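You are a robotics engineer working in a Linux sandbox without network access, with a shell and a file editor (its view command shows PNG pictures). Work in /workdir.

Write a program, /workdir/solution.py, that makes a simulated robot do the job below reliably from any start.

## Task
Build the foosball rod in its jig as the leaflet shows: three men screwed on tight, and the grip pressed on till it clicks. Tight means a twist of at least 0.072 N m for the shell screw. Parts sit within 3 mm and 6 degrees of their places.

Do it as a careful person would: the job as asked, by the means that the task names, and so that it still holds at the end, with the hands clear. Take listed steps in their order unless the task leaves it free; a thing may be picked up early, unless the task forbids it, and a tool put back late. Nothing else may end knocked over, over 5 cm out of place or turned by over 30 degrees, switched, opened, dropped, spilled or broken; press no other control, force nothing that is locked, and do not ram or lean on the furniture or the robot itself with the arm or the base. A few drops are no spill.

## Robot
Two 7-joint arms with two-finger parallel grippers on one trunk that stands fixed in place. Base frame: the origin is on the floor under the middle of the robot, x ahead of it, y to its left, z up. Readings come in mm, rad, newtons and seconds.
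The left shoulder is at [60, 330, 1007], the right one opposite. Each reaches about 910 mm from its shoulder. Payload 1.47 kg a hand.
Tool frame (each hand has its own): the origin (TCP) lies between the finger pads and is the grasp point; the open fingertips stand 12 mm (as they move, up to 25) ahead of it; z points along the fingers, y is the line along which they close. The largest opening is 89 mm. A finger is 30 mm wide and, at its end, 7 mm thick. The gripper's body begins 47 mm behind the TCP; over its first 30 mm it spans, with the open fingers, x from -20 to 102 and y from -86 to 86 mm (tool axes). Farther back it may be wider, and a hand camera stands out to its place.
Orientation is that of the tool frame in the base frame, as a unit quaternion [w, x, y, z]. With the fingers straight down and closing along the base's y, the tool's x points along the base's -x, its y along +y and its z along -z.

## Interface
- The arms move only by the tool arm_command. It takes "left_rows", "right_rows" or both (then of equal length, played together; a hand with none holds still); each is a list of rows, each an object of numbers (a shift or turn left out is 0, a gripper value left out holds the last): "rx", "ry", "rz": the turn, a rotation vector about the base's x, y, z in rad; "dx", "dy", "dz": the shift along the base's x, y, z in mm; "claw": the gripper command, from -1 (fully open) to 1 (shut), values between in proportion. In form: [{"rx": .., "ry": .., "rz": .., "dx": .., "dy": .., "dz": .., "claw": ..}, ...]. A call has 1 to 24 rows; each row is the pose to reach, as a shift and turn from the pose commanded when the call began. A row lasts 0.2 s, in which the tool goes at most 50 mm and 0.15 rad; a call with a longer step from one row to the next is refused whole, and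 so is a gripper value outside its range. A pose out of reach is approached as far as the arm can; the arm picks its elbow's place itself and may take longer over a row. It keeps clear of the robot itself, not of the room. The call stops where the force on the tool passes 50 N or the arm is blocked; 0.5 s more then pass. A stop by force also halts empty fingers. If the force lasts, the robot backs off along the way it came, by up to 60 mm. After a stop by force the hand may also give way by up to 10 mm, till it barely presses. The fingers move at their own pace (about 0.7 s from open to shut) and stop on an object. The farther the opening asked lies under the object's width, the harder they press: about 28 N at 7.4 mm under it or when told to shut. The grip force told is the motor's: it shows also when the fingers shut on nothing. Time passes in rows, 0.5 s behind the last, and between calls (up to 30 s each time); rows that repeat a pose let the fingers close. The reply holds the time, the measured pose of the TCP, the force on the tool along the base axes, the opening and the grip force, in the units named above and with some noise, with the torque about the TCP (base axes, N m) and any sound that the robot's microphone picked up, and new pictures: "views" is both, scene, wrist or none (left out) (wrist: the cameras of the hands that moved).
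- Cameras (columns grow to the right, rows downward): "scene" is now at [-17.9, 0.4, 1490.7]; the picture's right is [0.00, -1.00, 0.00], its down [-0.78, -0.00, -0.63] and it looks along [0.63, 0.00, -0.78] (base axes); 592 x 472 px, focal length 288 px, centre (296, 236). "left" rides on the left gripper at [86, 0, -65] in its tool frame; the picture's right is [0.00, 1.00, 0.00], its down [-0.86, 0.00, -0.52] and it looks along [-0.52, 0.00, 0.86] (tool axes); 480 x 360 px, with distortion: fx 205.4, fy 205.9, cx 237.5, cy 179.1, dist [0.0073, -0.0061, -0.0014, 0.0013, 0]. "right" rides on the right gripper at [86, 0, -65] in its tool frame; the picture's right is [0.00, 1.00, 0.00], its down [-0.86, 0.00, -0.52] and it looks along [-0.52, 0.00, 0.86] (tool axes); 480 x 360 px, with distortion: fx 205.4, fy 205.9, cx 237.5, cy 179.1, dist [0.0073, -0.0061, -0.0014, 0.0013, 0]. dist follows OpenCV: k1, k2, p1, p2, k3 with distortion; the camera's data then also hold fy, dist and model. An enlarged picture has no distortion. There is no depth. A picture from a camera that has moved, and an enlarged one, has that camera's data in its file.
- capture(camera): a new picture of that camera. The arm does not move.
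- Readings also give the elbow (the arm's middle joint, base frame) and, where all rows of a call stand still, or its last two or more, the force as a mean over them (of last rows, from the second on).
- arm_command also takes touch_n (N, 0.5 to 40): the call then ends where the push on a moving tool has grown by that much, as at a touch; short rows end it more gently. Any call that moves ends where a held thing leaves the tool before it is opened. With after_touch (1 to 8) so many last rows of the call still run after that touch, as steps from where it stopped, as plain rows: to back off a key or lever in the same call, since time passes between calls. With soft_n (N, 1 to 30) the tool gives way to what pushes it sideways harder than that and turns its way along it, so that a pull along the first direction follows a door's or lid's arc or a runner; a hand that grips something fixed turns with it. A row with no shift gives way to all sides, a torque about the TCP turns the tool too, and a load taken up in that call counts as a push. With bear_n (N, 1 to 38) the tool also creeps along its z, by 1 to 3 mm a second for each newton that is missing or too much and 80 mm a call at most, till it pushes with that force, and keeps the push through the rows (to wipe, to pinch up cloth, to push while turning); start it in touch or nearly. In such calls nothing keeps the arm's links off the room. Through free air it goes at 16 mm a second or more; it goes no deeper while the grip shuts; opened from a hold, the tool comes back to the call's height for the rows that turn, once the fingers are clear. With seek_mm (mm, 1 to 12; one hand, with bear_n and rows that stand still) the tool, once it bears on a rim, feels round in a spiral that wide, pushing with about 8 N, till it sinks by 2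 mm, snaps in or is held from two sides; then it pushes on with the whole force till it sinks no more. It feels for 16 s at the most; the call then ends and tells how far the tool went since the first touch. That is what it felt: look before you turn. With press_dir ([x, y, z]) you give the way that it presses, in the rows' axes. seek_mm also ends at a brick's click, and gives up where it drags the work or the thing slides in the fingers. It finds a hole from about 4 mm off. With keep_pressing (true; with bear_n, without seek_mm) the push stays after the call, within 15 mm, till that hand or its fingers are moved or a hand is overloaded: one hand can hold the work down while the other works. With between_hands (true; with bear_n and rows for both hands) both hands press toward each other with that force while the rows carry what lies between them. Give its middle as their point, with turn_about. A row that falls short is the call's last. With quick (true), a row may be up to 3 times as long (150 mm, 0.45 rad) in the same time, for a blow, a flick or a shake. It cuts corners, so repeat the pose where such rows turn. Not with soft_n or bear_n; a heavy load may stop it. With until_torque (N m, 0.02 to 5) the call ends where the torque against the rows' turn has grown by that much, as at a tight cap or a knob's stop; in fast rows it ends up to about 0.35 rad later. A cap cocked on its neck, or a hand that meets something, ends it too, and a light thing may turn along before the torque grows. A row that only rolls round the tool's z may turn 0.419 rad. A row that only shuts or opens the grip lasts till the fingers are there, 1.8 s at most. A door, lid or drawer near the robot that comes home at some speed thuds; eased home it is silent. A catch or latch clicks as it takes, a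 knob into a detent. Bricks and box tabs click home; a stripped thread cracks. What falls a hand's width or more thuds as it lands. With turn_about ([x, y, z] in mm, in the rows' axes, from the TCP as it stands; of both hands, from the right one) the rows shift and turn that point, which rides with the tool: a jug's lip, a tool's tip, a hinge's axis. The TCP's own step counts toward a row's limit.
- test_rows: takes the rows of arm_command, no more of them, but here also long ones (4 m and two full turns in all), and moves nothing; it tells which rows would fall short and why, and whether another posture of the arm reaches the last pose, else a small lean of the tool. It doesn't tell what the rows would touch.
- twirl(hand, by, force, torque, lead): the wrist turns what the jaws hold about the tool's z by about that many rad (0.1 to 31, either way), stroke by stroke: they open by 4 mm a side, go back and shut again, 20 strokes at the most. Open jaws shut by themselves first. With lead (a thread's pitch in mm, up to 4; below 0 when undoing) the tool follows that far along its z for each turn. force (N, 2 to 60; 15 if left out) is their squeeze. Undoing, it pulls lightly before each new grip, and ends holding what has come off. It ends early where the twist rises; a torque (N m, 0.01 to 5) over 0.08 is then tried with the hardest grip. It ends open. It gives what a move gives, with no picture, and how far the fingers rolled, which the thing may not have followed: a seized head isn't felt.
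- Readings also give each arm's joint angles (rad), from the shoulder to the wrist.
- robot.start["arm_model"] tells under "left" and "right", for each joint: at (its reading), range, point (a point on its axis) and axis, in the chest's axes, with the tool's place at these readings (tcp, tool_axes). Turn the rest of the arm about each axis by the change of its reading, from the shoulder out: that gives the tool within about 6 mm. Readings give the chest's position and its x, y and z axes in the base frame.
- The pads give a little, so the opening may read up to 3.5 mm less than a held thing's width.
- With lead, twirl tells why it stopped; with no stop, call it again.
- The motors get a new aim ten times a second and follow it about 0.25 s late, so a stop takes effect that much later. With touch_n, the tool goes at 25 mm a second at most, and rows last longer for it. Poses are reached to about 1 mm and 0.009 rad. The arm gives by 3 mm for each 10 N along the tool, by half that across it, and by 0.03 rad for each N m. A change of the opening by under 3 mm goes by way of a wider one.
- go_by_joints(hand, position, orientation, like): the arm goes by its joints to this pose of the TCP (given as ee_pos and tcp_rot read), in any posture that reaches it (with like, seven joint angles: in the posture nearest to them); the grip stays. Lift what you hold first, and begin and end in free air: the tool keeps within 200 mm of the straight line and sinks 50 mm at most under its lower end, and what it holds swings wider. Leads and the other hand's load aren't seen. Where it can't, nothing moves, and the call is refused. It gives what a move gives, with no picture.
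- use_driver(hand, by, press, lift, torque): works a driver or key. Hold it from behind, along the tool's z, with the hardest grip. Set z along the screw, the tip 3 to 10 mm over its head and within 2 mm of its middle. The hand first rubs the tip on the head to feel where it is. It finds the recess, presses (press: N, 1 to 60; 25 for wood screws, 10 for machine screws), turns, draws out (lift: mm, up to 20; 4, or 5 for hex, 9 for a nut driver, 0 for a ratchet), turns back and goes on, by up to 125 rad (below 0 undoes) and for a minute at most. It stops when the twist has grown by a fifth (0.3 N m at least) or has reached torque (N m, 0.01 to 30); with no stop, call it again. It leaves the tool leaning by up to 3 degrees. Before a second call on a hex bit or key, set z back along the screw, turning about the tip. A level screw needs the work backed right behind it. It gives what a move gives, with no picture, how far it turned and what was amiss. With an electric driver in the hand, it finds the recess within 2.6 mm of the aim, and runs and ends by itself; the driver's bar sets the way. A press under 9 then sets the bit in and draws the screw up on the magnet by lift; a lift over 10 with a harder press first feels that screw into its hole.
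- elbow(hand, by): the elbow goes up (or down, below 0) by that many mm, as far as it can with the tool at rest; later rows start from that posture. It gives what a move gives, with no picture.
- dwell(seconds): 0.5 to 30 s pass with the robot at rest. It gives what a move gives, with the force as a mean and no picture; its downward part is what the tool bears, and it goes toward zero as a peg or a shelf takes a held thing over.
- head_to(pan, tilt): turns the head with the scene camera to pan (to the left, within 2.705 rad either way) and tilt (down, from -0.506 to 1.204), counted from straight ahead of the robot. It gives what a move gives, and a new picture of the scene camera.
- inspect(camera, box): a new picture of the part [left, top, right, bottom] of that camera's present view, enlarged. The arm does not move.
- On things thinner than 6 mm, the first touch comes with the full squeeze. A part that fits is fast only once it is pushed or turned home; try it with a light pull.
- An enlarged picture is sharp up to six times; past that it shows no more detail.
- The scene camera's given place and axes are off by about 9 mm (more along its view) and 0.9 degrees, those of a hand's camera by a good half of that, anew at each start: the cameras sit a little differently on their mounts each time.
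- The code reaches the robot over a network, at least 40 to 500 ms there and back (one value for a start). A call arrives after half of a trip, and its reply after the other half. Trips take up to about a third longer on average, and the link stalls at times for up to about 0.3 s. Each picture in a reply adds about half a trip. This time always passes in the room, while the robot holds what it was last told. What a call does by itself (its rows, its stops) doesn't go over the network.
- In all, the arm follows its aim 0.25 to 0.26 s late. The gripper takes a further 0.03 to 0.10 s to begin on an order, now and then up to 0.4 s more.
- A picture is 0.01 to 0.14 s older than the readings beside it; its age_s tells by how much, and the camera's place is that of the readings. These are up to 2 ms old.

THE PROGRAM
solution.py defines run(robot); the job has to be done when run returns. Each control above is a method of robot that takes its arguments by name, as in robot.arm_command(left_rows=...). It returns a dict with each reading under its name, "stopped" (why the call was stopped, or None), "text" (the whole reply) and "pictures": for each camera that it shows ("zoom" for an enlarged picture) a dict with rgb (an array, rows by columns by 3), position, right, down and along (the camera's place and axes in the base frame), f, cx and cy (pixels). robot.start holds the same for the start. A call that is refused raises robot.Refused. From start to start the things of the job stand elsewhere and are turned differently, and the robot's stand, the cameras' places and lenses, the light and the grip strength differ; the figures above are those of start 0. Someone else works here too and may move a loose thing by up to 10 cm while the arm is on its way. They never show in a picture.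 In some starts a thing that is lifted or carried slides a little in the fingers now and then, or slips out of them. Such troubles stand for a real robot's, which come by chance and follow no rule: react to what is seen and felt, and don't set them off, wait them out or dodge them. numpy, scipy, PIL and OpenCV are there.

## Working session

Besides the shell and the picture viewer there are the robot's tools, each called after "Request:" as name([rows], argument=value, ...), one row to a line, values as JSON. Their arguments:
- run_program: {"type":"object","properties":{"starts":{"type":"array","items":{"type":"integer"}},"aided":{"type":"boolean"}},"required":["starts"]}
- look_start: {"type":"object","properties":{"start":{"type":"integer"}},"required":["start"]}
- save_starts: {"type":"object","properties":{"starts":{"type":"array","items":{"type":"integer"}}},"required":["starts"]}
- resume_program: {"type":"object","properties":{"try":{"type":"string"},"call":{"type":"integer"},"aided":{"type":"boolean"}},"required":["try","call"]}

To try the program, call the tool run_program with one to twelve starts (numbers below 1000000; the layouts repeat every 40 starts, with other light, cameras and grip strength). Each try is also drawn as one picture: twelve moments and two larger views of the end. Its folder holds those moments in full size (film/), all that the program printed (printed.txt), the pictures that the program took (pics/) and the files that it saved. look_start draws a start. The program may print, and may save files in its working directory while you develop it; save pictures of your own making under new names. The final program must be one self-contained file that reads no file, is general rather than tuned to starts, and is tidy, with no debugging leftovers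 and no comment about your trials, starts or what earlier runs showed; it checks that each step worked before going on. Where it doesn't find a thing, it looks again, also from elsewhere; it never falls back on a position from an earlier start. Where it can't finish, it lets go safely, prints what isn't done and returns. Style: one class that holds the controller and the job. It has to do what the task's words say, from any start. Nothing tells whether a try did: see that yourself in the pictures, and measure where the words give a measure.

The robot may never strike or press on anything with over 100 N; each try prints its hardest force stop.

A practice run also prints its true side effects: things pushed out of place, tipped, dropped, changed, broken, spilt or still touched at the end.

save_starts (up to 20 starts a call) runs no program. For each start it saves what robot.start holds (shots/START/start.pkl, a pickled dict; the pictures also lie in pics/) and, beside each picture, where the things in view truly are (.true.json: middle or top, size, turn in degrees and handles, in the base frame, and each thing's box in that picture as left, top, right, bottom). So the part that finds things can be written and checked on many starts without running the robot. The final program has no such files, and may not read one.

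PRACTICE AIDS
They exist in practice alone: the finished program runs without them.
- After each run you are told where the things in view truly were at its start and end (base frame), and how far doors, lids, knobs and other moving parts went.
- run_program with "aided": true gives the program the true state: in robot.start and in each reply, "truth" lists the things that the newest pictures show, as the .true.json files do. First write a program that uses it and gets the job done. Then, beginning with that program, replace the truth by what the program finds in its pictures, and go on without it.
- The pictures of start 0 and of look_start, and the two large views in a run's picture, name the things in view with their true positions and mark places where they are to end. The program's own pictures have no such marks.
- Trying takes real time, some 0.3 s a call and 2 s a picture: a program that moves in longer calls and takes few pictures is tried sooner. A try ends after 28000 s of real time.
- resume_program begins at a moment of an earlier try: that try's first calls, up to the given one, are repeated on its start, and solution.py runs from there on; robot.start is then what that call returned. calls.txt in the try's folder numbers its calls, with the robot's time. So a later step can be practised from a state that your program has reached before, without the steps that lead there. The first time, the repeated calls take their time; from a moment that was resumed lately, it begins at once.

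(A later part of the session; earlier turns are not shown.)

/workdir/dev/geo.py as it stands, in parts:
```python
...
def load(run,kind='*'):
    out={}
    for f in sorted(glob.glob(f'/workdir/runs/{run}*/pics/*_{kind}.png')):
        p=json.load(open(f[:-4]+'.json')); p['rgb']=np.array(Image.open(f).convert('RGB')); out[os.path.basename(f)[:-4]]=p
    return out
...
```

```bash
cd /workdir; cat dev/geo.py dev/mont.py dev/a3.py dev/t1.py dev/t2.py dev/t3.py dev/e3.py; ls shots/0 shots/0/* runs/007_start26; cat shots/0/pics/*scene.true.json | head -c 5000
```

```text
import numpy as np, cv2, pickle
from scipy.spatial.transform import Rotation as Rot
from scipy.optimize import least_squares
from PIL import Image
def rv(v): return Rot.from_rotvec(v).as_matrix()
class Cam:
    def __init__(s,pic,corr=np.zeros(6)):
        s.pic=pic; s.rgb=pic['rgb']
        s.R0=np.array([pic['right'],pic['down'],pic['along']]).T
        u,_,vt=np.linalg.svd(s.R0); s.R0=u@vt
        s.p0=np.array(pic['position'],float)
        s.f=np.array([pic['f'],pic.get('fy',pic['f'])]); s.c=np.array([pic['cx'],pic['cy']])
        s.dist=np.array(pic.get('dist',[0]*5),float)
        s.set(corr)
    def set(s,corr):
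        s.R=s.R0@rv(corr[3:6]); s.p=s.p0+s.R0@corr[:3]; return s
    def proj(s,P):
        q=(np.asarray(P,float)-s.p)@s.R
        x=q[...,0]/q[...,2]; y=q[...,1]/q[...,2]
        k1,k2,p1,p2,k3=s.dist
        r2=x*x+y*y; g=1+k1*r2+k2*r2*r2
        xd=x*g+2*p1*x*y+p2*(r2+2*x*x); yd=y*g+p1*(r2+2*y*y)+2*p2*x*y
        return np.stack([xd,yd],-1)*s.f+s.c-OFF
    def ray(s,uv):
        d=(np.asarray(uv,float)+OFF-s.c)/s.f; x=d[...,0].copy(); y=d[...,1].copy()
        k1,k2,p1,p2,k3=s.dist
        for _ in range(5):
            r2=x*x+y*y; g=1+k1*r2+k2*r2*r2
            x,y=(d[...,0]-2*p1*x*y-p2*(r2+2*x*x))/g,(d[...,1]-p1*(r2+2*y*y)-2*p2*x*y)/g
        return np.stack([x,y,np.ones_like(x)],-1)@s.R.T
    def hit(s,uv,z):
        r=s.ray(uv); return s.p+r*((z-s.p[2])/r[...,2])[...,None]
    def ortho(s,c,half,res,z,ex=(0,-1,0),ey=(-1,0,0)):
        nx,ny=int(half[0]/res),int(half[1]/res)
        u,v=np.meshgrid(np.arange(-nx,nx+1)*res,np.arange(-ny,ny+1)*res)
        P=np.array([c[0],c[1],z])+u[...,None]*np.array(ex)+v[...,None]*np.array(ey)
        uv=s.proj(P).astype(np.float32)
        return cv2.remap(s.rgb,uv[...,0],uv[...,1],cv2.INTER_CUBIC),P
OFF=0.5
import glob,json,os
def load(run,kind='*'):
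    out={}
    for f in sorted(glob.glob(f'/workdir/runs/{run}*/pics/*_{kind}.png')):
        p=json.load(open(f[:-4]+'.json')); p['rgb']=np.array(Image.open(f).convert('RGB')); out[os.path.basename(f)[:-4]]=p
    return out
def grid(im,res,step=5,col=(0,255,0)):
    im=im.copy(); h,w=im.shape[:2]; cy,cx=h//2,w//2; ov=im.copy()
    for k in range(-60,61):
        x=int(round(cx+k*step/res)); y=int(round(cy+k*step/res))
        if 0<=x<w:
            cv2.line(ov,(x,0),(x,h),col,1)
            if k%2==0: cv2.putText(im,str(k*step),(x+1,10),0,0.35,(255,255,0)); cv2.putText(ov,str(k*step),(x+1,10),0,0.35,(255,255,0))
        if 0<=y<h:
            cv2.line(ov,(0,y),(w,y),col,1)
            if k%2==0: cv2.putText(im,str(-k*step),(1,y-1),0,0.35,(255,255,0)); cv2.putText(ov,str(-k*step),(1,y-1),0,0.35,(255,255,0))
    return cv2.addWeighted(im,0.7,ov,0.3,0)
def tri(obs):
    A=np.zeros((3,3));b=np.zeros(3)
    for cam,uv in obs:
        d=cam.ray(np.array(uv,float)); d/=np.linalg.norm(d); M=np.eye(3)-np.outer(d,d); A+=M; b+=M@cam.p
    X=np.linalg.solve(A,b); return X,[np.round(c.proj(X)-uv,1) for c,uv in obs]
def save(ims,cols=1,f='/workdir/dev/m.png'):
    h=max(i.shape[0] for i in ims); w=max(i.shape[1] for i in ims); rows=(len(ims)+cols-1)//cols
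    M=np.zeros((h*rows,w*cols,3),np.uint8)
    for k,i in enumerate(ims):
        if i.ndim==2: i=np.dstack([i]*3)
        M[k//cols*h:k//cols*h+i.shape[0],k%cols*w:k%cols*w+i.shape[1]]=i
    Image.fromarray(M).save(f)
np.set_printoptions(suppress=True,precision=2,linewidth=200)
import sys,numpy as np
from PIL import Image, ImageDraw
def mont(files,cols=2,scale=1.0,out='/workdir/dev/m.png',label=True):
    ims=[Image.open(f).convert('RGB') for f in files]
    w=max(i.width for i in ims); h=max(i.height for i in ims)
    w=int(w*scale);h=int(h*scale)
    rows=(len(ims)+cols-1)//cols
    M=Image.new('RGB',(w*cols,h*rows))
    for k,(i,f) in enumerate(zip(ims,files)):
        i=i.resize((int(i.width*scale),int(i.height*scale)),Image.LANCZOS)
        if label: ImageDraw.Draw(i).text((3,3),'/'.join(f.split('/')[-3:]).replace('/pics',''),fill=(255,255,0))
        M.paste(i,((k%cols)*w,(k//cols)*h))
    M.save(out)
if __name__=='__main__':
    mont(sys.argv[3:],int(sys.argv[1]),float(sys.argv[2]))
from geo import *
import geo,sys
def find_label(cam,c,z,win=14,res=0.15):
    im,P=cam.ortho(c,(13+win,6+win),res,z)
    uv=cam.proj(np.array([[c[0]+a,c[1]+b,z] for a in (-7,7) for b in (-14,14)]))
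    h,w=cam.rgb.shape[:2]
    if uv.min()<0 or uv[:,0].max()>w or uv[:,1].max()>h: return None
    f=im.astype(np.float32)
    g=f[...,2]-0.55*f[...,0]
    g=f.min(2)
    W,H=int(26/res),int(11/res); k=int(1.5/res)
    t=np.zeros((H+2*k,W+2*k),np.float32); t[k:-k,k:-k]=1; t[2*k:-2*k,3*k:-3*k]=0.6
    m=cv2.matchTemplate(g,t,cv2.TM_CCOEFF_NORMED); _,s,_,(x,y)=cv2.minMaxLoc(m)
    if s<0.6: return None
    x+=k;y+=k
    def edge(prof,i,sg):
        d=sg*np.gradient(cv2.GaussianBlur(prof[None],(0,0),1.5)[0]); a=max(i-7,1); k=a+np.argmax(d[a:i+8])
        if k>=len(d)-1: return k
        return k+0.5*(d[k-1]-d[k+1])/(d[k-1]-2*d[k]+d[k+1])
    px=g[y+8:y+H-8].mean(0); py=np.r_[g[:,x+4:x+20].T,g[:,x+W-20:x+W-4].T].mean(0)
    x0,x1=edge(px,x,1),edge(px,x+W,-1); y0,y1=edge(py,y,1),edge(py,y+H,-1)
    Q=P[0,0]+np.array([-(y0*res+5.5),-(x0+x1)/2*res,0])
    return cam.proj(Q),s,(x1-x0)*res,(y1-y0)*res
def calib(L,X,verbose=True):
  corr=np.zeros(6); X=np.array(X,float)
  for it in range(3):
    obs=[]
    for i,p in enumerate(L):
        cam=Cam(p,corr)
        for j in range(3):
            r=find_label(cam,X[j],X[j,2],14 if it==0 else 5)
            if r: obs.append((i,j,r[0],r[1:]))
    cams=[Cam(p) for p in L]
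    wt=np.repeat([1 if L[o[0]]['f']>300 else 0.3 for o in obs],2)
    def f(x):
        out=[]
        for i,j,uv,_ in obs:
            c=cams[i].set(x[:6]); Xj=x[6:15].reshape(3,3)[j]
            out.append((c.proj(Xj)-uv)/c.f*np.linalg.norm(Xj-c.p))
        return np.concatenate(out)*wt
    r=least_squares(f,np.r_[corr,X.ravel()],loss='soft_l1',f_scale=0.1,x_scale=[1]*3+[.005]*3+[1]*9)
    corr=r.x[:6];X=r.x[6:15].reshape(3,3)
  print(len(obs),corr.round(4),X.round(2),r.fun.std())
  if verbose:
    for o,e in zip(obs,(r.fun/wt).reshape(-1,2)): print(o[0],o[1],round(L[o[0]]['f']),np.round(o[3],2),e.round(2))
  return corr
if __name__=='__main__':
  np.set_printoptions(suppress=True)
  X=[[456.5,59.5,758],[456.5,-129,758],[456.5,-317.5,758]]
  D=load('005'); L=[v for k,v in D.items() if int(k[:3])>0 and 'left' not in k][:16]
  c1=calib(L,X)
  D=load('006'); L=[v for k,v in D.items() if int(k[:3])>0 and 'right' not in k][:16]
  c2=calib(L,X)
  pickle.dump({'right':c1,'left':c2},open('cal26.pkl','wb'))
import pickle,sys
from PIL import Image
exec(open('p1_geo.py').read()); exec(open('p2_models.py').read())
import geo
C=pickle.load(open('cal26.pkl','rb'))
R={k[:3]:make_view(v,C['right']) for k,v in geo.load('005','zoom').items()}
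Lf={k[:3]:make_view(v,C['left']) for k,v in geo.load('006','zoom').items()}
def draw(view,model,place):
    im=view.rgb.copy(); pts,n=outline(view,model,place)
    for p in project(view,apply(place,pts)): cv2.circle(im,tuple(np.round(p*16).astype(int)),12,(0,255,0),-1,cv2.LINE_AA,4)
    return im
def resid(views,model,place):
    out=[]
    for v in views:
        pts,n=outline(v,model,place); px=project(v,apply(place,pts)); sc=pixels_per_mm(v,place[:3,3])
        o,c=find_edges(cv2.GaussianBlur(redness(v.rgb),(0,0),1),px,n,1.2*sc,7); out.append((o/sc)[c])
    o=np.concatenate(out); return np.mean(np.log1p((o/0.15)**2))
ims=[]
for side,V,c,keys in ((1,R,(405,-438),['057','060','062','065','067']),(-1,Lf,(431,232),['034','037','039','042','044'])):
    views=[V[k] for k in keys]
    P=dict(T=12.3,top=23.,bottom=-30.,half=16.,leg=5.,leg_end=5.,head=11.,head_x=32.5,head_z=10.5,bevel=.5,leg_w=10.,leg_w2=7.5)
    if side>0: P.update(sx0=1.,sx1=8.,sy=15.,sz=.2)
    g=flat((c[0]+16.5,c[1],740 if side>0 else 752.3),np.radians(-2))
    place,sh=fit_outline(views,shell_model(side,**P),g,[5,5,1,.02,.02,.1]); print(place[:3,3],turn_vector(place[:3,:3]),sh)
    for it in range(4):
        for k in P:
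            if k=='bottom': continue
            cs=[(resid(views,shell_model(side,**{**P,k:P[k]+d}),place),d) for d in (-.6,-.3,-.1,0,.1,.3,.6)]
            P[k]+=min(cs)[1]
        place,sh=fit_outline(views,shell_model(side,**P),place,[5,5,1,.02,.02,.1],(1,.7))
        print({k:round(v,1) for k,v in P.items()},place[:3,3],turn_vector(place[:3,:3])*1000,round(sh,2),min(cs)[0])
    ims+=[draw(v,shell_model(side,**P),place) for v in views]
geo.save(ims,4)
import pickle,sys
exec(open('p1_geo.py').read())
import geo
L=pickle.load(open('/workdir/runs/006_start26/log.pkl','rb'))
C=pickle.load(open('cal26.pkl','rb'))
def tip(w): return np.interp(w,[0,16,32,45,60,75,89],[24.6,25.3,24.8,23.7,21.3,17.5,12.4])
def boxes(w):
    t=tip(w); h=w/2
    return [corners((-15,15),(s*a,s*b),(t-z0,t-z1)) for s in (-1,1) for a,b,z0,z1 in ((h,h+7,0,24),(h,h+13,23,62))]
ims=[]
for p in L[-8:]:
    v=make_view(p,C['left']); T=pose(*p['pose']); w={89:88.7,32:31.8,9:10.1,0:0}[p['tag'][1]]
    im=np.clip((v.rgb/255.)**0.45*255,0,255).astype(np.uint8).copy()
    for b in boxes(w):
        px=project(v,apply(T,b)); cv2.polylines(im,[cv2.convexHull(px.astype(np.int32))],True,(0,255,0),1)
    ims.append(im)
geo.save(ims,4)
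import pickle,sys,json,time
exec(open('p1_geo.py').read()); exec(open('p2_models.py').read())
import geo
for i in range(0,30):
    s=pickle.load(open(f'/workdir/shots/{i}/start.pkl','rb'))
    T=json.load(open(f'/workdir/shots/{i}/pics/000_scene.true.json'))['things']
    v=make_view(s['pictures']['scene'])
    t=time.time(); j=find_jig(v,758)
    if j is None: print(i,'none'); continue
    th=find_red_parts([v],shifted(j,(50,0,-18)),(300,680),lambda p:740)
    out=[]
    for a in th:
        c=apply(a.pose,(-16.5*(a.kind!='grip'),0,0)); b=min(T,key=lambda t:np.hypot(*(np.array(t['centre'][:2])-c[:2])))
        ok=a.kind in b['name'] and (a.kind=='grip' or abs(wrap(yaw_of(a.pose)-np.radians(b['yaw']+90)))<0.2)
        out.append(f"{a.kind}{a.share:.2f}"+('' if ok else '!!'+b['name']))
    rod=[t['centre'] for t in T if 'spare' in t['name']]
    print(i,j[:2,3],round(np.degrees(yaw_of(j)),1),rod,len([t for t in T if 'man' in t['name'] or 'grip' in t['name']]),len(out),*out,'%.1fs'%(time.time()-t))
import sys
def run(robot):
    sys.stdout=open('log.txt','w')
    b=B2(robot)
    b.go('right',[380,-450,1000],(-90,0))
    h='left'
    for T,ang in (([540,60,830],(180,0)),([689,20,830],(180,0)),([430,400,830],(100,0))):
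        b.go(h,np.array(T)+[0,0,40],ang); b.go(h,T,ang)
        def err(t,T):
            p,R=b.pose(h); e=np.array(T)-p; w=Rot.from_matrix(ori(*ang)@R.T).as_rotvec()
            print(t,'%.1f'%b.st['time'],e.round(2),(w*1000).round(0),b.st[h+'_joint angles']); return e,w
        e,w=err('arr',T)
        b.call('dwell',seconds=1); e,w=err('dwell',T)
        for i in range(5):
            b.rel(h,e,1,w); e,w=err('corr',T)
        T=np.array(T,float)
        for i in range(4):
            T=T+[0,0,-2]; b.rel(h,[0,0,-2],2); e,w=err('down',T)
        for i in range(3):
            b.rel(h,e,1,w); e,w=err('corr',T)
        for d in ([.3,0,0],[.3,0,0],[.3,0,0],[-.3,0,0],[-.3,0,0],[-.3,0,0],[0,.3,0],[0,.3,0],[0,.3,0],[0,-.3,0],[0,-.3,0],[0,-.3,0]):
            b.rel(h,d,1); e,w=err(str(d),T)
    print(b.last['text'])
    b.go(h,[380,450,1000],(90,0))
    b.snap('scene')
    for box in ([150,150,300,270],[280,150,430,270]): b.snap('scene',box)
    sys.stdout.close(); sys.stdout=sys.__stdout__
shots/0/start.pkl

runs/007_start26:
calls.txt
film
film.png
log.txt
pics
printed.txt
solution.py

shots/0:
pics
start.pkl

shots/0/pics:
000_left.json
000_left.png
000_left.true.json
000_right.json
000_right.png
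000_right.true.json
000_scene.json
000_scene.png
000_scene.true.json
{"time_s": 0.0, "things": [{"name": "foosball man back shell", "centre": [520.0, 106.0, 749.0], "size": [32.0, 121.0, 18.0], "yaw": 156.0, "tilt": 0, "foot_top_z": [740.0, 758.0], "box": [242, 237, 277, 255]}, {"name": "foosball man front shell", "centre": [576.0, -665.0, 746.0], "size": [32.0, 121.0, 13.0], "yaw": -164.0, "tilt": 0, "foot_top_z": [740.0, 753.0], "box": [472, 229, 505, 243]}, {"name": "foosball man back shell", "centre": [594.0, 386.0, 749.0], "size": [32.0, 121.0, 18.0], "yaw": -67.0, "tilt": 0, "foot_top_z": [740.0, 758.0], "box": [173, 214, 185, 242]}, {"name": "foosball man front shell", "centre": [548.0, -428.0, 746.0], "size": [32.0, 121.0, 13.0], "yaw": -106.0, "tilt": 0, "foot_top_z": [740.0, 753.0], "box": [416, 228, 427, 258]}, {"name": "foosball man back shell", "centre": [581.0, 294.0, 749.0], "size": [32.0, 121.0, 18.0], "yaw": -87.0, "tilt": 0, "foot_top_z": [740.0, 758.0], "box": [199, 217, 212, 246]}, {"name": "foosball man front shell", "centre": [786.0, -638.0, 746.0], "size": [32.0, 121.0, 13.0], "yaw": 83.0, "tilt": 0, "foot_top_z": [740.0, 753.0], "box": [453, 182, 468, 205]}, {"name": "spare foosball rod", "centre": [814.0, -130.0, 760.0], "size": [23.0, 23.0, 900.0], "yaw": 180.0, "tilt": 90, "foot_top_z": [747.0, 773.0], "box": [214, 179, 445, 187]}, {"name": "shell screw", "centre": [569.0, 248.0, 753.0], "size": [9.0, 9.0, 26.0], "yaw": -50.0, "tilt": 0, "foot_top_z": [740.0, 766.0]}, {"name": "shell screw", "centre": [519.0, -72.0, 753.0], "size": [9.0, 9.0, 26.0], "yaw": 107.0, "tilt": 0, "foot_top_z": [740.0, 766.0]}, {"name": "shell screw", "centre": [771.0, 18.0, 753.0], "size": [9.0, 9.0, 26.0], "yaw": -69.0, "tilt": 0, "foot_top_z": [740.0, 766.0]}, {"name":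 "rod grip", "centre": [649.0, -482.0, 756.0], "size": [31.0, 31.0, 110.0], "yaw": -26.0, "tilt": 90, "foot_top_z": [740.0, 771.0], "box": [413, 211, 448, 223]}, {"name": "cross screwdriver", "centre": [547.0, -252.0, 755.0], "size": [204.0, 34.0, 31.0], "yaw": 92.0, "tilt": 0, "foot_top_z": [740.0, 771.0], "handles": [[549.0, -309.0, 755.0]], "box": [338, 234, 401, 245]}]}
```

View /workdir/start0/pics/000_scene.png

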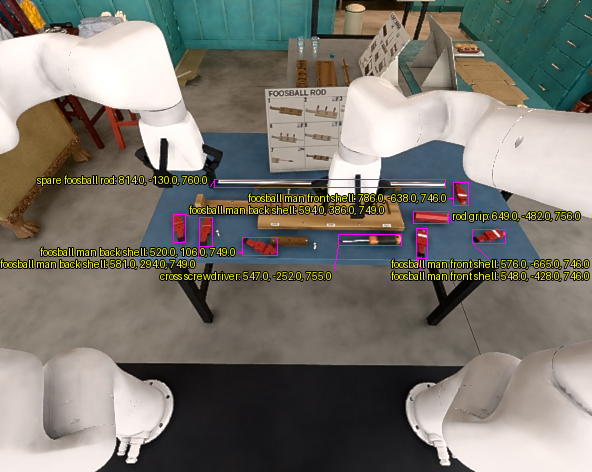

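```bash
cd /workdir; cut -c1-110 runs/007_start26/log.txt | head -60; tail -22 runs/007_start26/log.txt | cut -c1-300; cat runs/007_start26/calls.txt | head -5 | cut -c1-300; cat runs/007_start26/pics/*zoom.json | head -30
```

```text
arr 10.0 [ 0.1 -0.1 -0.6] [ 8.  4. -2.] [0.717, 0.436, -0.227, 1.888, 0.136, 0.826, 0.421]
dwell 11.6 [ 0.5 -1.1  0.2] [ 6.  4. -2.] [0.717, 0.435, -0.227, 1.894, 0.134, 0.822, 0.421]
corr 12.4 [ 0.  -0.1  0.3] [-4.  4.  8.] [0.721, 0.442, -0.229, 1.883, 0.126, 0.829, 0.422]
corr 13.2 [-0.4  0.8  0.3] [ 4. -6. -2.] [0.716, 0.445, -0.225, 1.874, 0.138, 0.84, 0.421]
corr 14.0 [-0.2 -0.1  0.3] [-4.  6. -2.] [0.723, 0.442, -0.23, 1.883, 0.126, 0.829, 0.429]
corr 14.8 [ 0.6  0.2 -1. ] [ 6. -6. -2.] [0.714, 0.44, -0.225, 1.88, 0.138, 0.838, 0.419]
corr 15.6 [-0.2  0.6  0.4] [-4.  6. -0.] [0.723, 0.442, -0.229, 1.881, 0.126, 0.829, 0.429]
down 16.6 [-0.9  0.6  0.7] [-4.  6. -2.] [0.721, 0.447, -0.229, 1.883, 0.127, 0.824, 0.429]
down 17.6 [-1.  -0.6  0.4] [-4.  6. -2.] [0.719, 0.449, -0.227, 1.885, 0.127, 0.82, 0.428]
down 18.6 [-1.2 -0.3  0.6] [-2.  6. -2.] [0.717, 0.454, -0.227, 1.885, 0.129, 0.815, 0.426]
down 19.6 [-0.5 -0.2  0.7] [-2.  6. -2.] [0.719, 0.456, -0.225, 1.888, 0.129, 0.81, 0.426]
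corr 20.4 [-0.3 -0.3  0. ] [-4. -4. -2.] [0.716, 0.457, -0.223, 1.88, 0.133, 0.824, 0.424]
corr 21.1 [0.7 0.3 0.2] [4. 2. 6.] [0.714, 0.452, -0.222, 1.892, 0.136, 0.81, 0.415]
corr 21.9 [-1.  -0.7 -1.1] [2. 2. 6.] [0.712, 0.454, -0.222, 1.887, 0.134, 0.815, 0.414]
[0.3, 0, 0] 22.7 [-0.9  0.2  0.2] [ 2. -0.  6.] [0.712, 0.456, -0.222, 1.885, 0.136, 0.813, 0.415]
[0.3, 0, 0] 23.5 [-0.9  0.3  0. ] [4. 2. 6.] [0.712, 0.456, -0.222, 1.885, 0.136, 0.813, 0.415]
[0.3, 0, 0] 24.3 [-0.8 -0.6 -0.1] [2. 2. 6.] [0.712, 0.456, -0.222, 1.887, 0.136, 0.813, 0.414]
[-0.3, 0, 0] 25.1 [ 0.2 -0.8 -1.3] [4. 2. 6.] [0.712, 0.45, -0.222, 1.89, 0.134, 0.813, 0.415]
[-0.3, 0, 0] 25.9 [ 0.2 -0.9 -1.2] [2. 2. 6.] [0.712, 0.45, -0.222, 1.89, 0.134, 0.813, 0.415]
[-0.3, 0, 0] 26.7 [ 0.2 -0.9 -1.2] [4. 2. 6.] [0.712, 0.45, -0.222, 1.89, 0.134, 0.813, 0.415]
[0, 0.3, 0] 27.5 [-0.1 -0.7 -0.3] [2. 2. 6.] [0.712, 0.452, -0.222, 1.89, 0.134, 0.812, 0.414]
[0, 0.3, 0] 28.3 [ 0.3 -0.5 -1. ] [2. 2. 6.] [0.712, 0.45, -0.222, 1.89, 0.134, 0.813, 0.415]
[0, 0.3, 0] 29.1 [ 0.2 -0.6 -0.1] [4. 2. 6.] [0.712, 0.452, -0.222, 1.89, 0.134, 0.812, 0.414]
[0, -0.3, 0] 29.9 [ 0.2 -0.7 -0.1] [4. 2. 6.] [0.712, 0.452, -0.222, 1.89, 0.134, 0.812, 0.415]
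[0, -0.3, 0] 30.7 [ 0.2 -0.6 -0.1] [4. 2. 6.] [0.712, 0.452, -0.222, 1.89, 0.134, 0.812, 0.415]
[0, -0.3, 0] 31.4 [ 0.  -0.1 -0.4] [ 2. -0.  6.] [0.712, 0.454, -0.22, 1.887, 0.134, 0.815, 0.415]
short left [689.  20. 830.] [180.   0.   0.] 5 []
arr 33.6 [-1.9  0.5 -4.3] [ 2.  4. -4.] [0.539, 1.026, -0.18, 0.871, 0.162, 1.251, 0.398]
dwell 35.2 [-0.8 -0.1 -0.9] [-0. -2. -4.] [0.541, 1.028, -0.18, 0.878, 0.162, 1.248, 0.398]
corr 36.2 [-0.1  0.5 -0.6] [0. 4. 4.] [0.545, 1.014, -0.18, 0.902, 0.161, 1.23, 0.393]
corr 37.0 [-0.2  0.1  0.5] [0. 4. 2.] [0.545, 1.016, -0.18, 0.904, 0.161, 1.23, 0.393]
corr 37.8 [-0.2 -0.1 -0.2] [-2. -6. -6.] [0.541, 1.03, -0.18, 0.874, 0.164, 1.253, 0.401]
corr 38.6 [ 0.   0.  -1.2] [0. 4. 2.] [0.545, 1.014, -0.18, 0.901, 0.161, 1.234, 0.393]
corr 39.4 [-0.3  0.   0. ] [-2. -6.  2.] [0.539, 1.03, -0.178, 0.876, 0.162, 1.251, 0.394]
down 40.4 [ 0.3 -0.5 -0.7] [-0. -6.  2.] [0.541, 1.025, -0.178, 0.888, 0.162, 1.244, 0.393]
down 41.4 [ 0.1 -0.4 -0.1] [-2. -6.  2.] [0.541, 1.03, -0.178, 0.888, 0.162, 1.239, 0.393]
down 42.4 [ 0.1 -0.6 -0.3] [-0. -6.  2.] [0.541, 1.03, -0.178, 0.89, 0.162, 1.236, 0.393]
down 43.4 [ 0.1 -0.6 -0.2] [-2. -6.  2.] [0.541, 1.033, -0.176, 0.894, 0.162, 1.232, 0.393]
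corr 44.2 [ 0.2 -0.5  0.3] [0. 4. 2.] [0.545, 1.019, -0.178, 0.922, 0.161, 1.21, 0.391]
corr 45.2 [0.3 0.6 0.2] [ 0.  4. -6.] [0.546, 1.021, -0.18, 0.916, 0.162, 1.211, 0.401]
corr 46.0 [-0.5 -0.3 -0.3] [-0. -4.  2.] [0.539, 1.037, -0.176, 0.887, 0.162, 1.234, 0.393]
[0.3, 0, 0] 46.8 [-0.4 -0.4 -0.1] [-2. -6.  2.] [0.539, 1.037, -0.176, 0.887, 0.162, 1.234, 0.393]
[0.3, 0, 0] 47.5 [-0.4 -0.4 -0.1] [-2. -6.  2.] [0.539, 1.037, -0.176, 0.887, 0.162, 1.234, 0.393]
[0.3, 0, 0] 48.3 [-0.9  0.2  0.1] [-2. -6.  2.] [0.539, 1.044, -0.176, 0.874, 0.162, 1.239, 0.394]
[-0.3, 0, 0] 49.1 [-0.9  0.3 -0.1] [-2. -6.  2.] [0.539, 1.042, -0.176, 0.876, 0.162, 1.239, 0.393]
[-0.3, 0, 0] 49.9 [-1.   0.3 -0.1] [-2. -6.  2.] [0.539, 1.042, -0.176, 0.876, 0.162, 1.239, 0.393]
[-0.3, 0, 0] 50.7 [-0.1  0.5 -0.6] [-0. -4.  2.] [0.541, 1.035, -0.176, 0.888, 0.161, 1.234, 0.393]
[0, 0.3, 0] 51.5 [ 0.   0.3 -0.3] [-2. -6.  2.] [0.541, 1.035, -0.176, 0.888, 0.162, 1.234, 0.393]
[0, 0.3, 0] 52.3 [-0.1 -0.8 -0.1] [-2. -6.  2.] [0.539, 1.033, -0.176, 0.894, 0.161, 1.23, 0.391]
[0, 0.3, 0] 53.1 [-0.1 -0.7 -0.1] [-2. -6.  2.] [0.539, 1.033, -0.176, 0.894, 0.161, 1.232, 0.391]
[0, -0.3, 0] 53.9 [-0.1 -0.7 -0.1] [-2. -6.  2.] [0.539, 1.033, -0.176, 0.894, 0.162, 1.232, 0.391]
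[0, -0.3, 0] 54.8 [-0.7  0.   0.4] [-2. -6.  2.] [0.539, 1.042, -0.176, 0.878, 0.161, 1.237, 0.393]
[0, -0.3, 0] 55.6 [ 0.1  0.2 -0.1] [-0. -4.  2.] [0.541, 1.033, -0.176, 0.894, 0.161, 1.23, 0.393]
arr 59.3 [-2.  -0.7  0.9] [-5. -6.  3.] [0.106, -0.063, -0.295, 2.553, -0.038, 0.653, -1.559]
dwell 60.9 [-1.5 -0.5  1.1] [-4. -5.  6.] [0.106, -0.065, -0.293, 2.557, -0.038, 0.649, -1.557]
corr 61.7 [ 0.1 -0.1 -0.1] [ 3.  3. -2.] [0.105, -0.075, -0.297, 2.566, -0.03, 0.646, -1.56]
corr 62.5 [-1.5 -0.3 -0.3] [1. 2. 0.] [0.105, -0.07, -0.295, 2.559, -0.031, 0.648, -1.56]
corr 63.3 [ 0.4  0.2 -0.1] [1. 2. 0.] [0.105, -0.075, -0.295, 2.566, -0.033, 0.648, -1.559]
corr 64.1 [-0.9 -0.1 -0.3] [-8. -6.  0.] [0.105, -0.07, -0.291, 2.557, -0.047, 0.654, -1.543]
corr 64.9 [ 1.  -0.1 -0.2] [1. 2. 0.] [0.105, -0.077, -0.295, 2.567, -0.033, 0.648, -1.559]
[0, -0.3, 0] 80.7 [0.2 0.3 0.4] [1. 2. 0.] [0.105, -0.051, -0.295, 2.573, -0.023, 0.616, -1.567]
time: 80.7
left_ee_pos: [429.8, 399.7, 821.6]
left_tcp_rot: [0.0, 0.766, -0.643, 0.001]
left_contact_force: [0.2, 0.3, -0.5]
left_ft_torque: [-0.01, -0.01, 0.0]
left_gripper_width: 88.7
left_grasp_force: 0.0
left_joint angles: [0.105, -0.051, -0.295, 2.573, -0.023, 0.616, -1.567]
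left_elbow: [96.2, 342.4, 1300.9]
right_ee_pos: [379.9, -450.7, 999.7]
right_tcp_rot: [-0.001, 0.706, 0.708, -0.001]
right_contact_force: [-0.3, 1.2, -0.1]
right_ft_torque: [0.01, 0.02, 0.0]
right_gripper_width: 88.7
right_grasp_force: 0.1
right_joint angles: [0.674, -0.719, -0.812, 2.351, -0.51, 1.365, -1.454]
right_elbow: [-45.8, -466.8, 1251.1]
left joints allow a turn about the tool's z of: [1.396, -4.538]
chest position: [-0.1, -0.1, 1006.9]
chest axes: [[1.0, 0.0, 0.0], [0.0, 1.0, 0.0], [0.0, 0.0, 1.0]]
head pan, tilt: [-0.133, 0.948]
1 3.2 s arm_command
2 7.8 s arm_command
3 9.2 s arm_command
4 10.0 s arm_command
5 11.6 s dwell
{"position": [-22.5, -10.6, 1486.1], "right": [-0.1327, -0.9912, 0.0], "down": [-0.8054, 0.1078, -0.5828], "along": [0.5777, -0.0773, -0.8126], "f": 956.0, "cx": 575.3, "cy": 338.3, "age_s": 0.036}{"position": [-22.5, -10.6, 1486.1], "right": [-0.1327, -0.9912, 0.0], "down": [-0.8054, 0.1078, -0.5829], "along": [0.5777, -0.0774, -0.8126], "f": 956.0, "cx": 63.9, "cy": 338.3, "age_s": 0.022}
```

```bash
cd /workdir/dev; cat > r1.py <<'E'
import json,numpy as np
for i in range(30):
    T=json.load(open(f'/workdir/shots/{i}/pics/000_scene.true.json'))['things']
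    out=[]
    for t in T:
        c=np.array(t['centre'][:2]); s=np.array([60,330*np.sign(c[1])]); d=np.linalg.norm(c-s); az=np.degrees(np.arctan2(*(c-s)[::-1]))
        if d>700 and 'spare' not in t['name']:
            th=(t['yaw']+90-az+90)%180-90
            out.append(f"{t['name'].split()[-2 if 'man' in t['name'] else -1]}({c[0]:.0f},{c[1]:.0f}) d={d:.0f} th={th:.0f}")
    print(i,len(T),*out,sep=' | ')
E
python3 r1.py
```

```text
0 | 12 | front(786,-638) d=789 th=16 | screw(771,18) d=776 th=45
1 | 12 | front(712,-643) d=723 th=28 | screw(763,228) d=710 th=36
2 | 12
3 | 12
4 | 12
5 | 12 | screw(760,53) d=753 th=-36
6 | 12 | screw(721,-27) d=727 th=13
7 | 12
8 | 12
9 | 12 | screw(754,141) d=719 th=29
10 | 11
11 | 12 | back(765,360) d=706 th=86
12 | 12
13 | 12
14 | 12
15 | 12
16 | 12
17 | 12 | grip(784,-352) d=724 th=87
18 | 11
19 | 12 | back(762,382) d=704 th=89 | screw(750,471) d=704 th=-8
20 | 12 | screw(760,221) d=708 th=-86
21 | 12 | grip(816,-374) d=757 th=66
22 | 12
23 | 12
24 | 12
25 | 12
26 | 12
27 | 12 | front(722,-585) d=709 th=-70 | grip(885,-336) d=825 th=76
28 | 12
29 | 12
```

```bash
cd /workdir/dev; python3 - <<'E'
import pickle,numpy as np
s=pickle.load(open('/workdir/shots/0/start.pkl','rb'))
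print([k for k in s]); 
for h in ('left','right'):
    print(s['arm_model'][h])
print({k:(v if k!='rgb' else v.shape) for k,v in s['pictures']['left'].items()})
E
python3 mont.py 2 1 ../runs/007_start26/pics/*zoom.png
```

```text
['stopped', 'text', 'time', 'left_ee_pos', 'left_tcp_rot', 'left_contact_force', 'left_ft_torque', 'left_gripper_width', 'left_grasp_force', 'left_joint angles', 'left_elbow', 'right_ee_pos', 'right_tcp_rot', 'right_contact_force', 'right_ft_torque', 'right_gripper_width', 'right_grasp_force', 'right_joint angles', 'right_elbow', 'chest position', 'chest axes', 'head pan, tilt', 'pictures', 'arm_model']
{'at': [1.11335, -0.33598, -0.70738, 1.94988, -0.21747, 1.45403, -2.68187], 'range': [[-3.05433, 3.05433], [-2.02458, 2.05949], [-3.05433, 3.05433], [-0.05236, 3.15905], [-3.05433, 3.05433], [-1.65806, 3.10669], [-3.05433, 3.05433]], 'point': [[60.0, 330.0, 0.0], [60.0, 330.0, 0.0], [17.3, 416.7, 276.6], [64.6, 398.0, 289.8], [384.7, 258.0, 325.0], [384.7, 258.0, 325.0], [452.8, 224.3, 228.0]], 'axis': [[0.0, 0.0, -1.0], [0.8972, 0.4417, 0.0], [0.1456, -0.2959, -0.9441], [0.4109, 0.8861, -0.2143], [-0.89, 0.4409, 0.1166], [0.4439, 0.8961, 0.0], [0.0, 0.0, 1.0]], 'slides': [False, False, False, False, False, False, False], 'tcp': [452.8, 224.3, 78.2], 'tool_axes': [[-1.0, 0.0002, 0.0], [0.0002, 1.0, 0.0], [0.0, 0.0, -1.0]]}
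{'at': [0.82048, -0.15149, -0.31503, 2.05408, -0.04957, 1.2322, -2.61625], 'range': [[-3.05433, 3.05433], [-2.02458, 2.05949], [-3.05433, 3.05433], [-0.05236, 3.15905], [-3.05433, 3.05433], [-1.65806, 3.10669], [-3.05433, 3.05433]], 'point': [[60.0, -330.0, 0.0], [60.0, -330.0, 0.0], [29.8, -362.4, 289.6], [75.4, -337.4, 297.2], [379.1, -165.8, 256.4], [379.1, -165.8, 256.4], [444.8, -127.7, 159.4]], 'axis': [[0.0, 0.0, 1.0], [-0.7315, 0.6819, 0.0], [-0.1029, -0.1104, 0.9885], [-0.4866, 0.8724, 0.0468], [0.816, 0.473, -0.3322], [-0.5015, 0.8652, 0.0], [0.0, 0.0, -1.0]], 'slides': [False, False, False, False, False, False, False], 'tcp': [444.8, -127.7, 9.6], 'tool_axes': [[-1.0, 0.0002, 0.0], [0.0002, 1.0, 0.0], [0.0, 0.0, -1.0]]}
{'position': array([ 366.8,  224.4, 1149.1]), 'right': array([0.0011, 1.    , 0.0015]), 'down': array([ 0.8564, -0.0018,  0.5163]), 'along': array([ 5.163e-01,  7.000e-04, -8.564e-01]), 'f': 205.4, 'cx': 237.5, 'cy': 179.1, 'fy': 205.9, 'dist': array([ 0.0073, -0.0061, -0.0014,  0.0013,  0.    ]), 'model': 'radial', 'age_s': 0.118, 'rgb': (360, 480, 3)}
```

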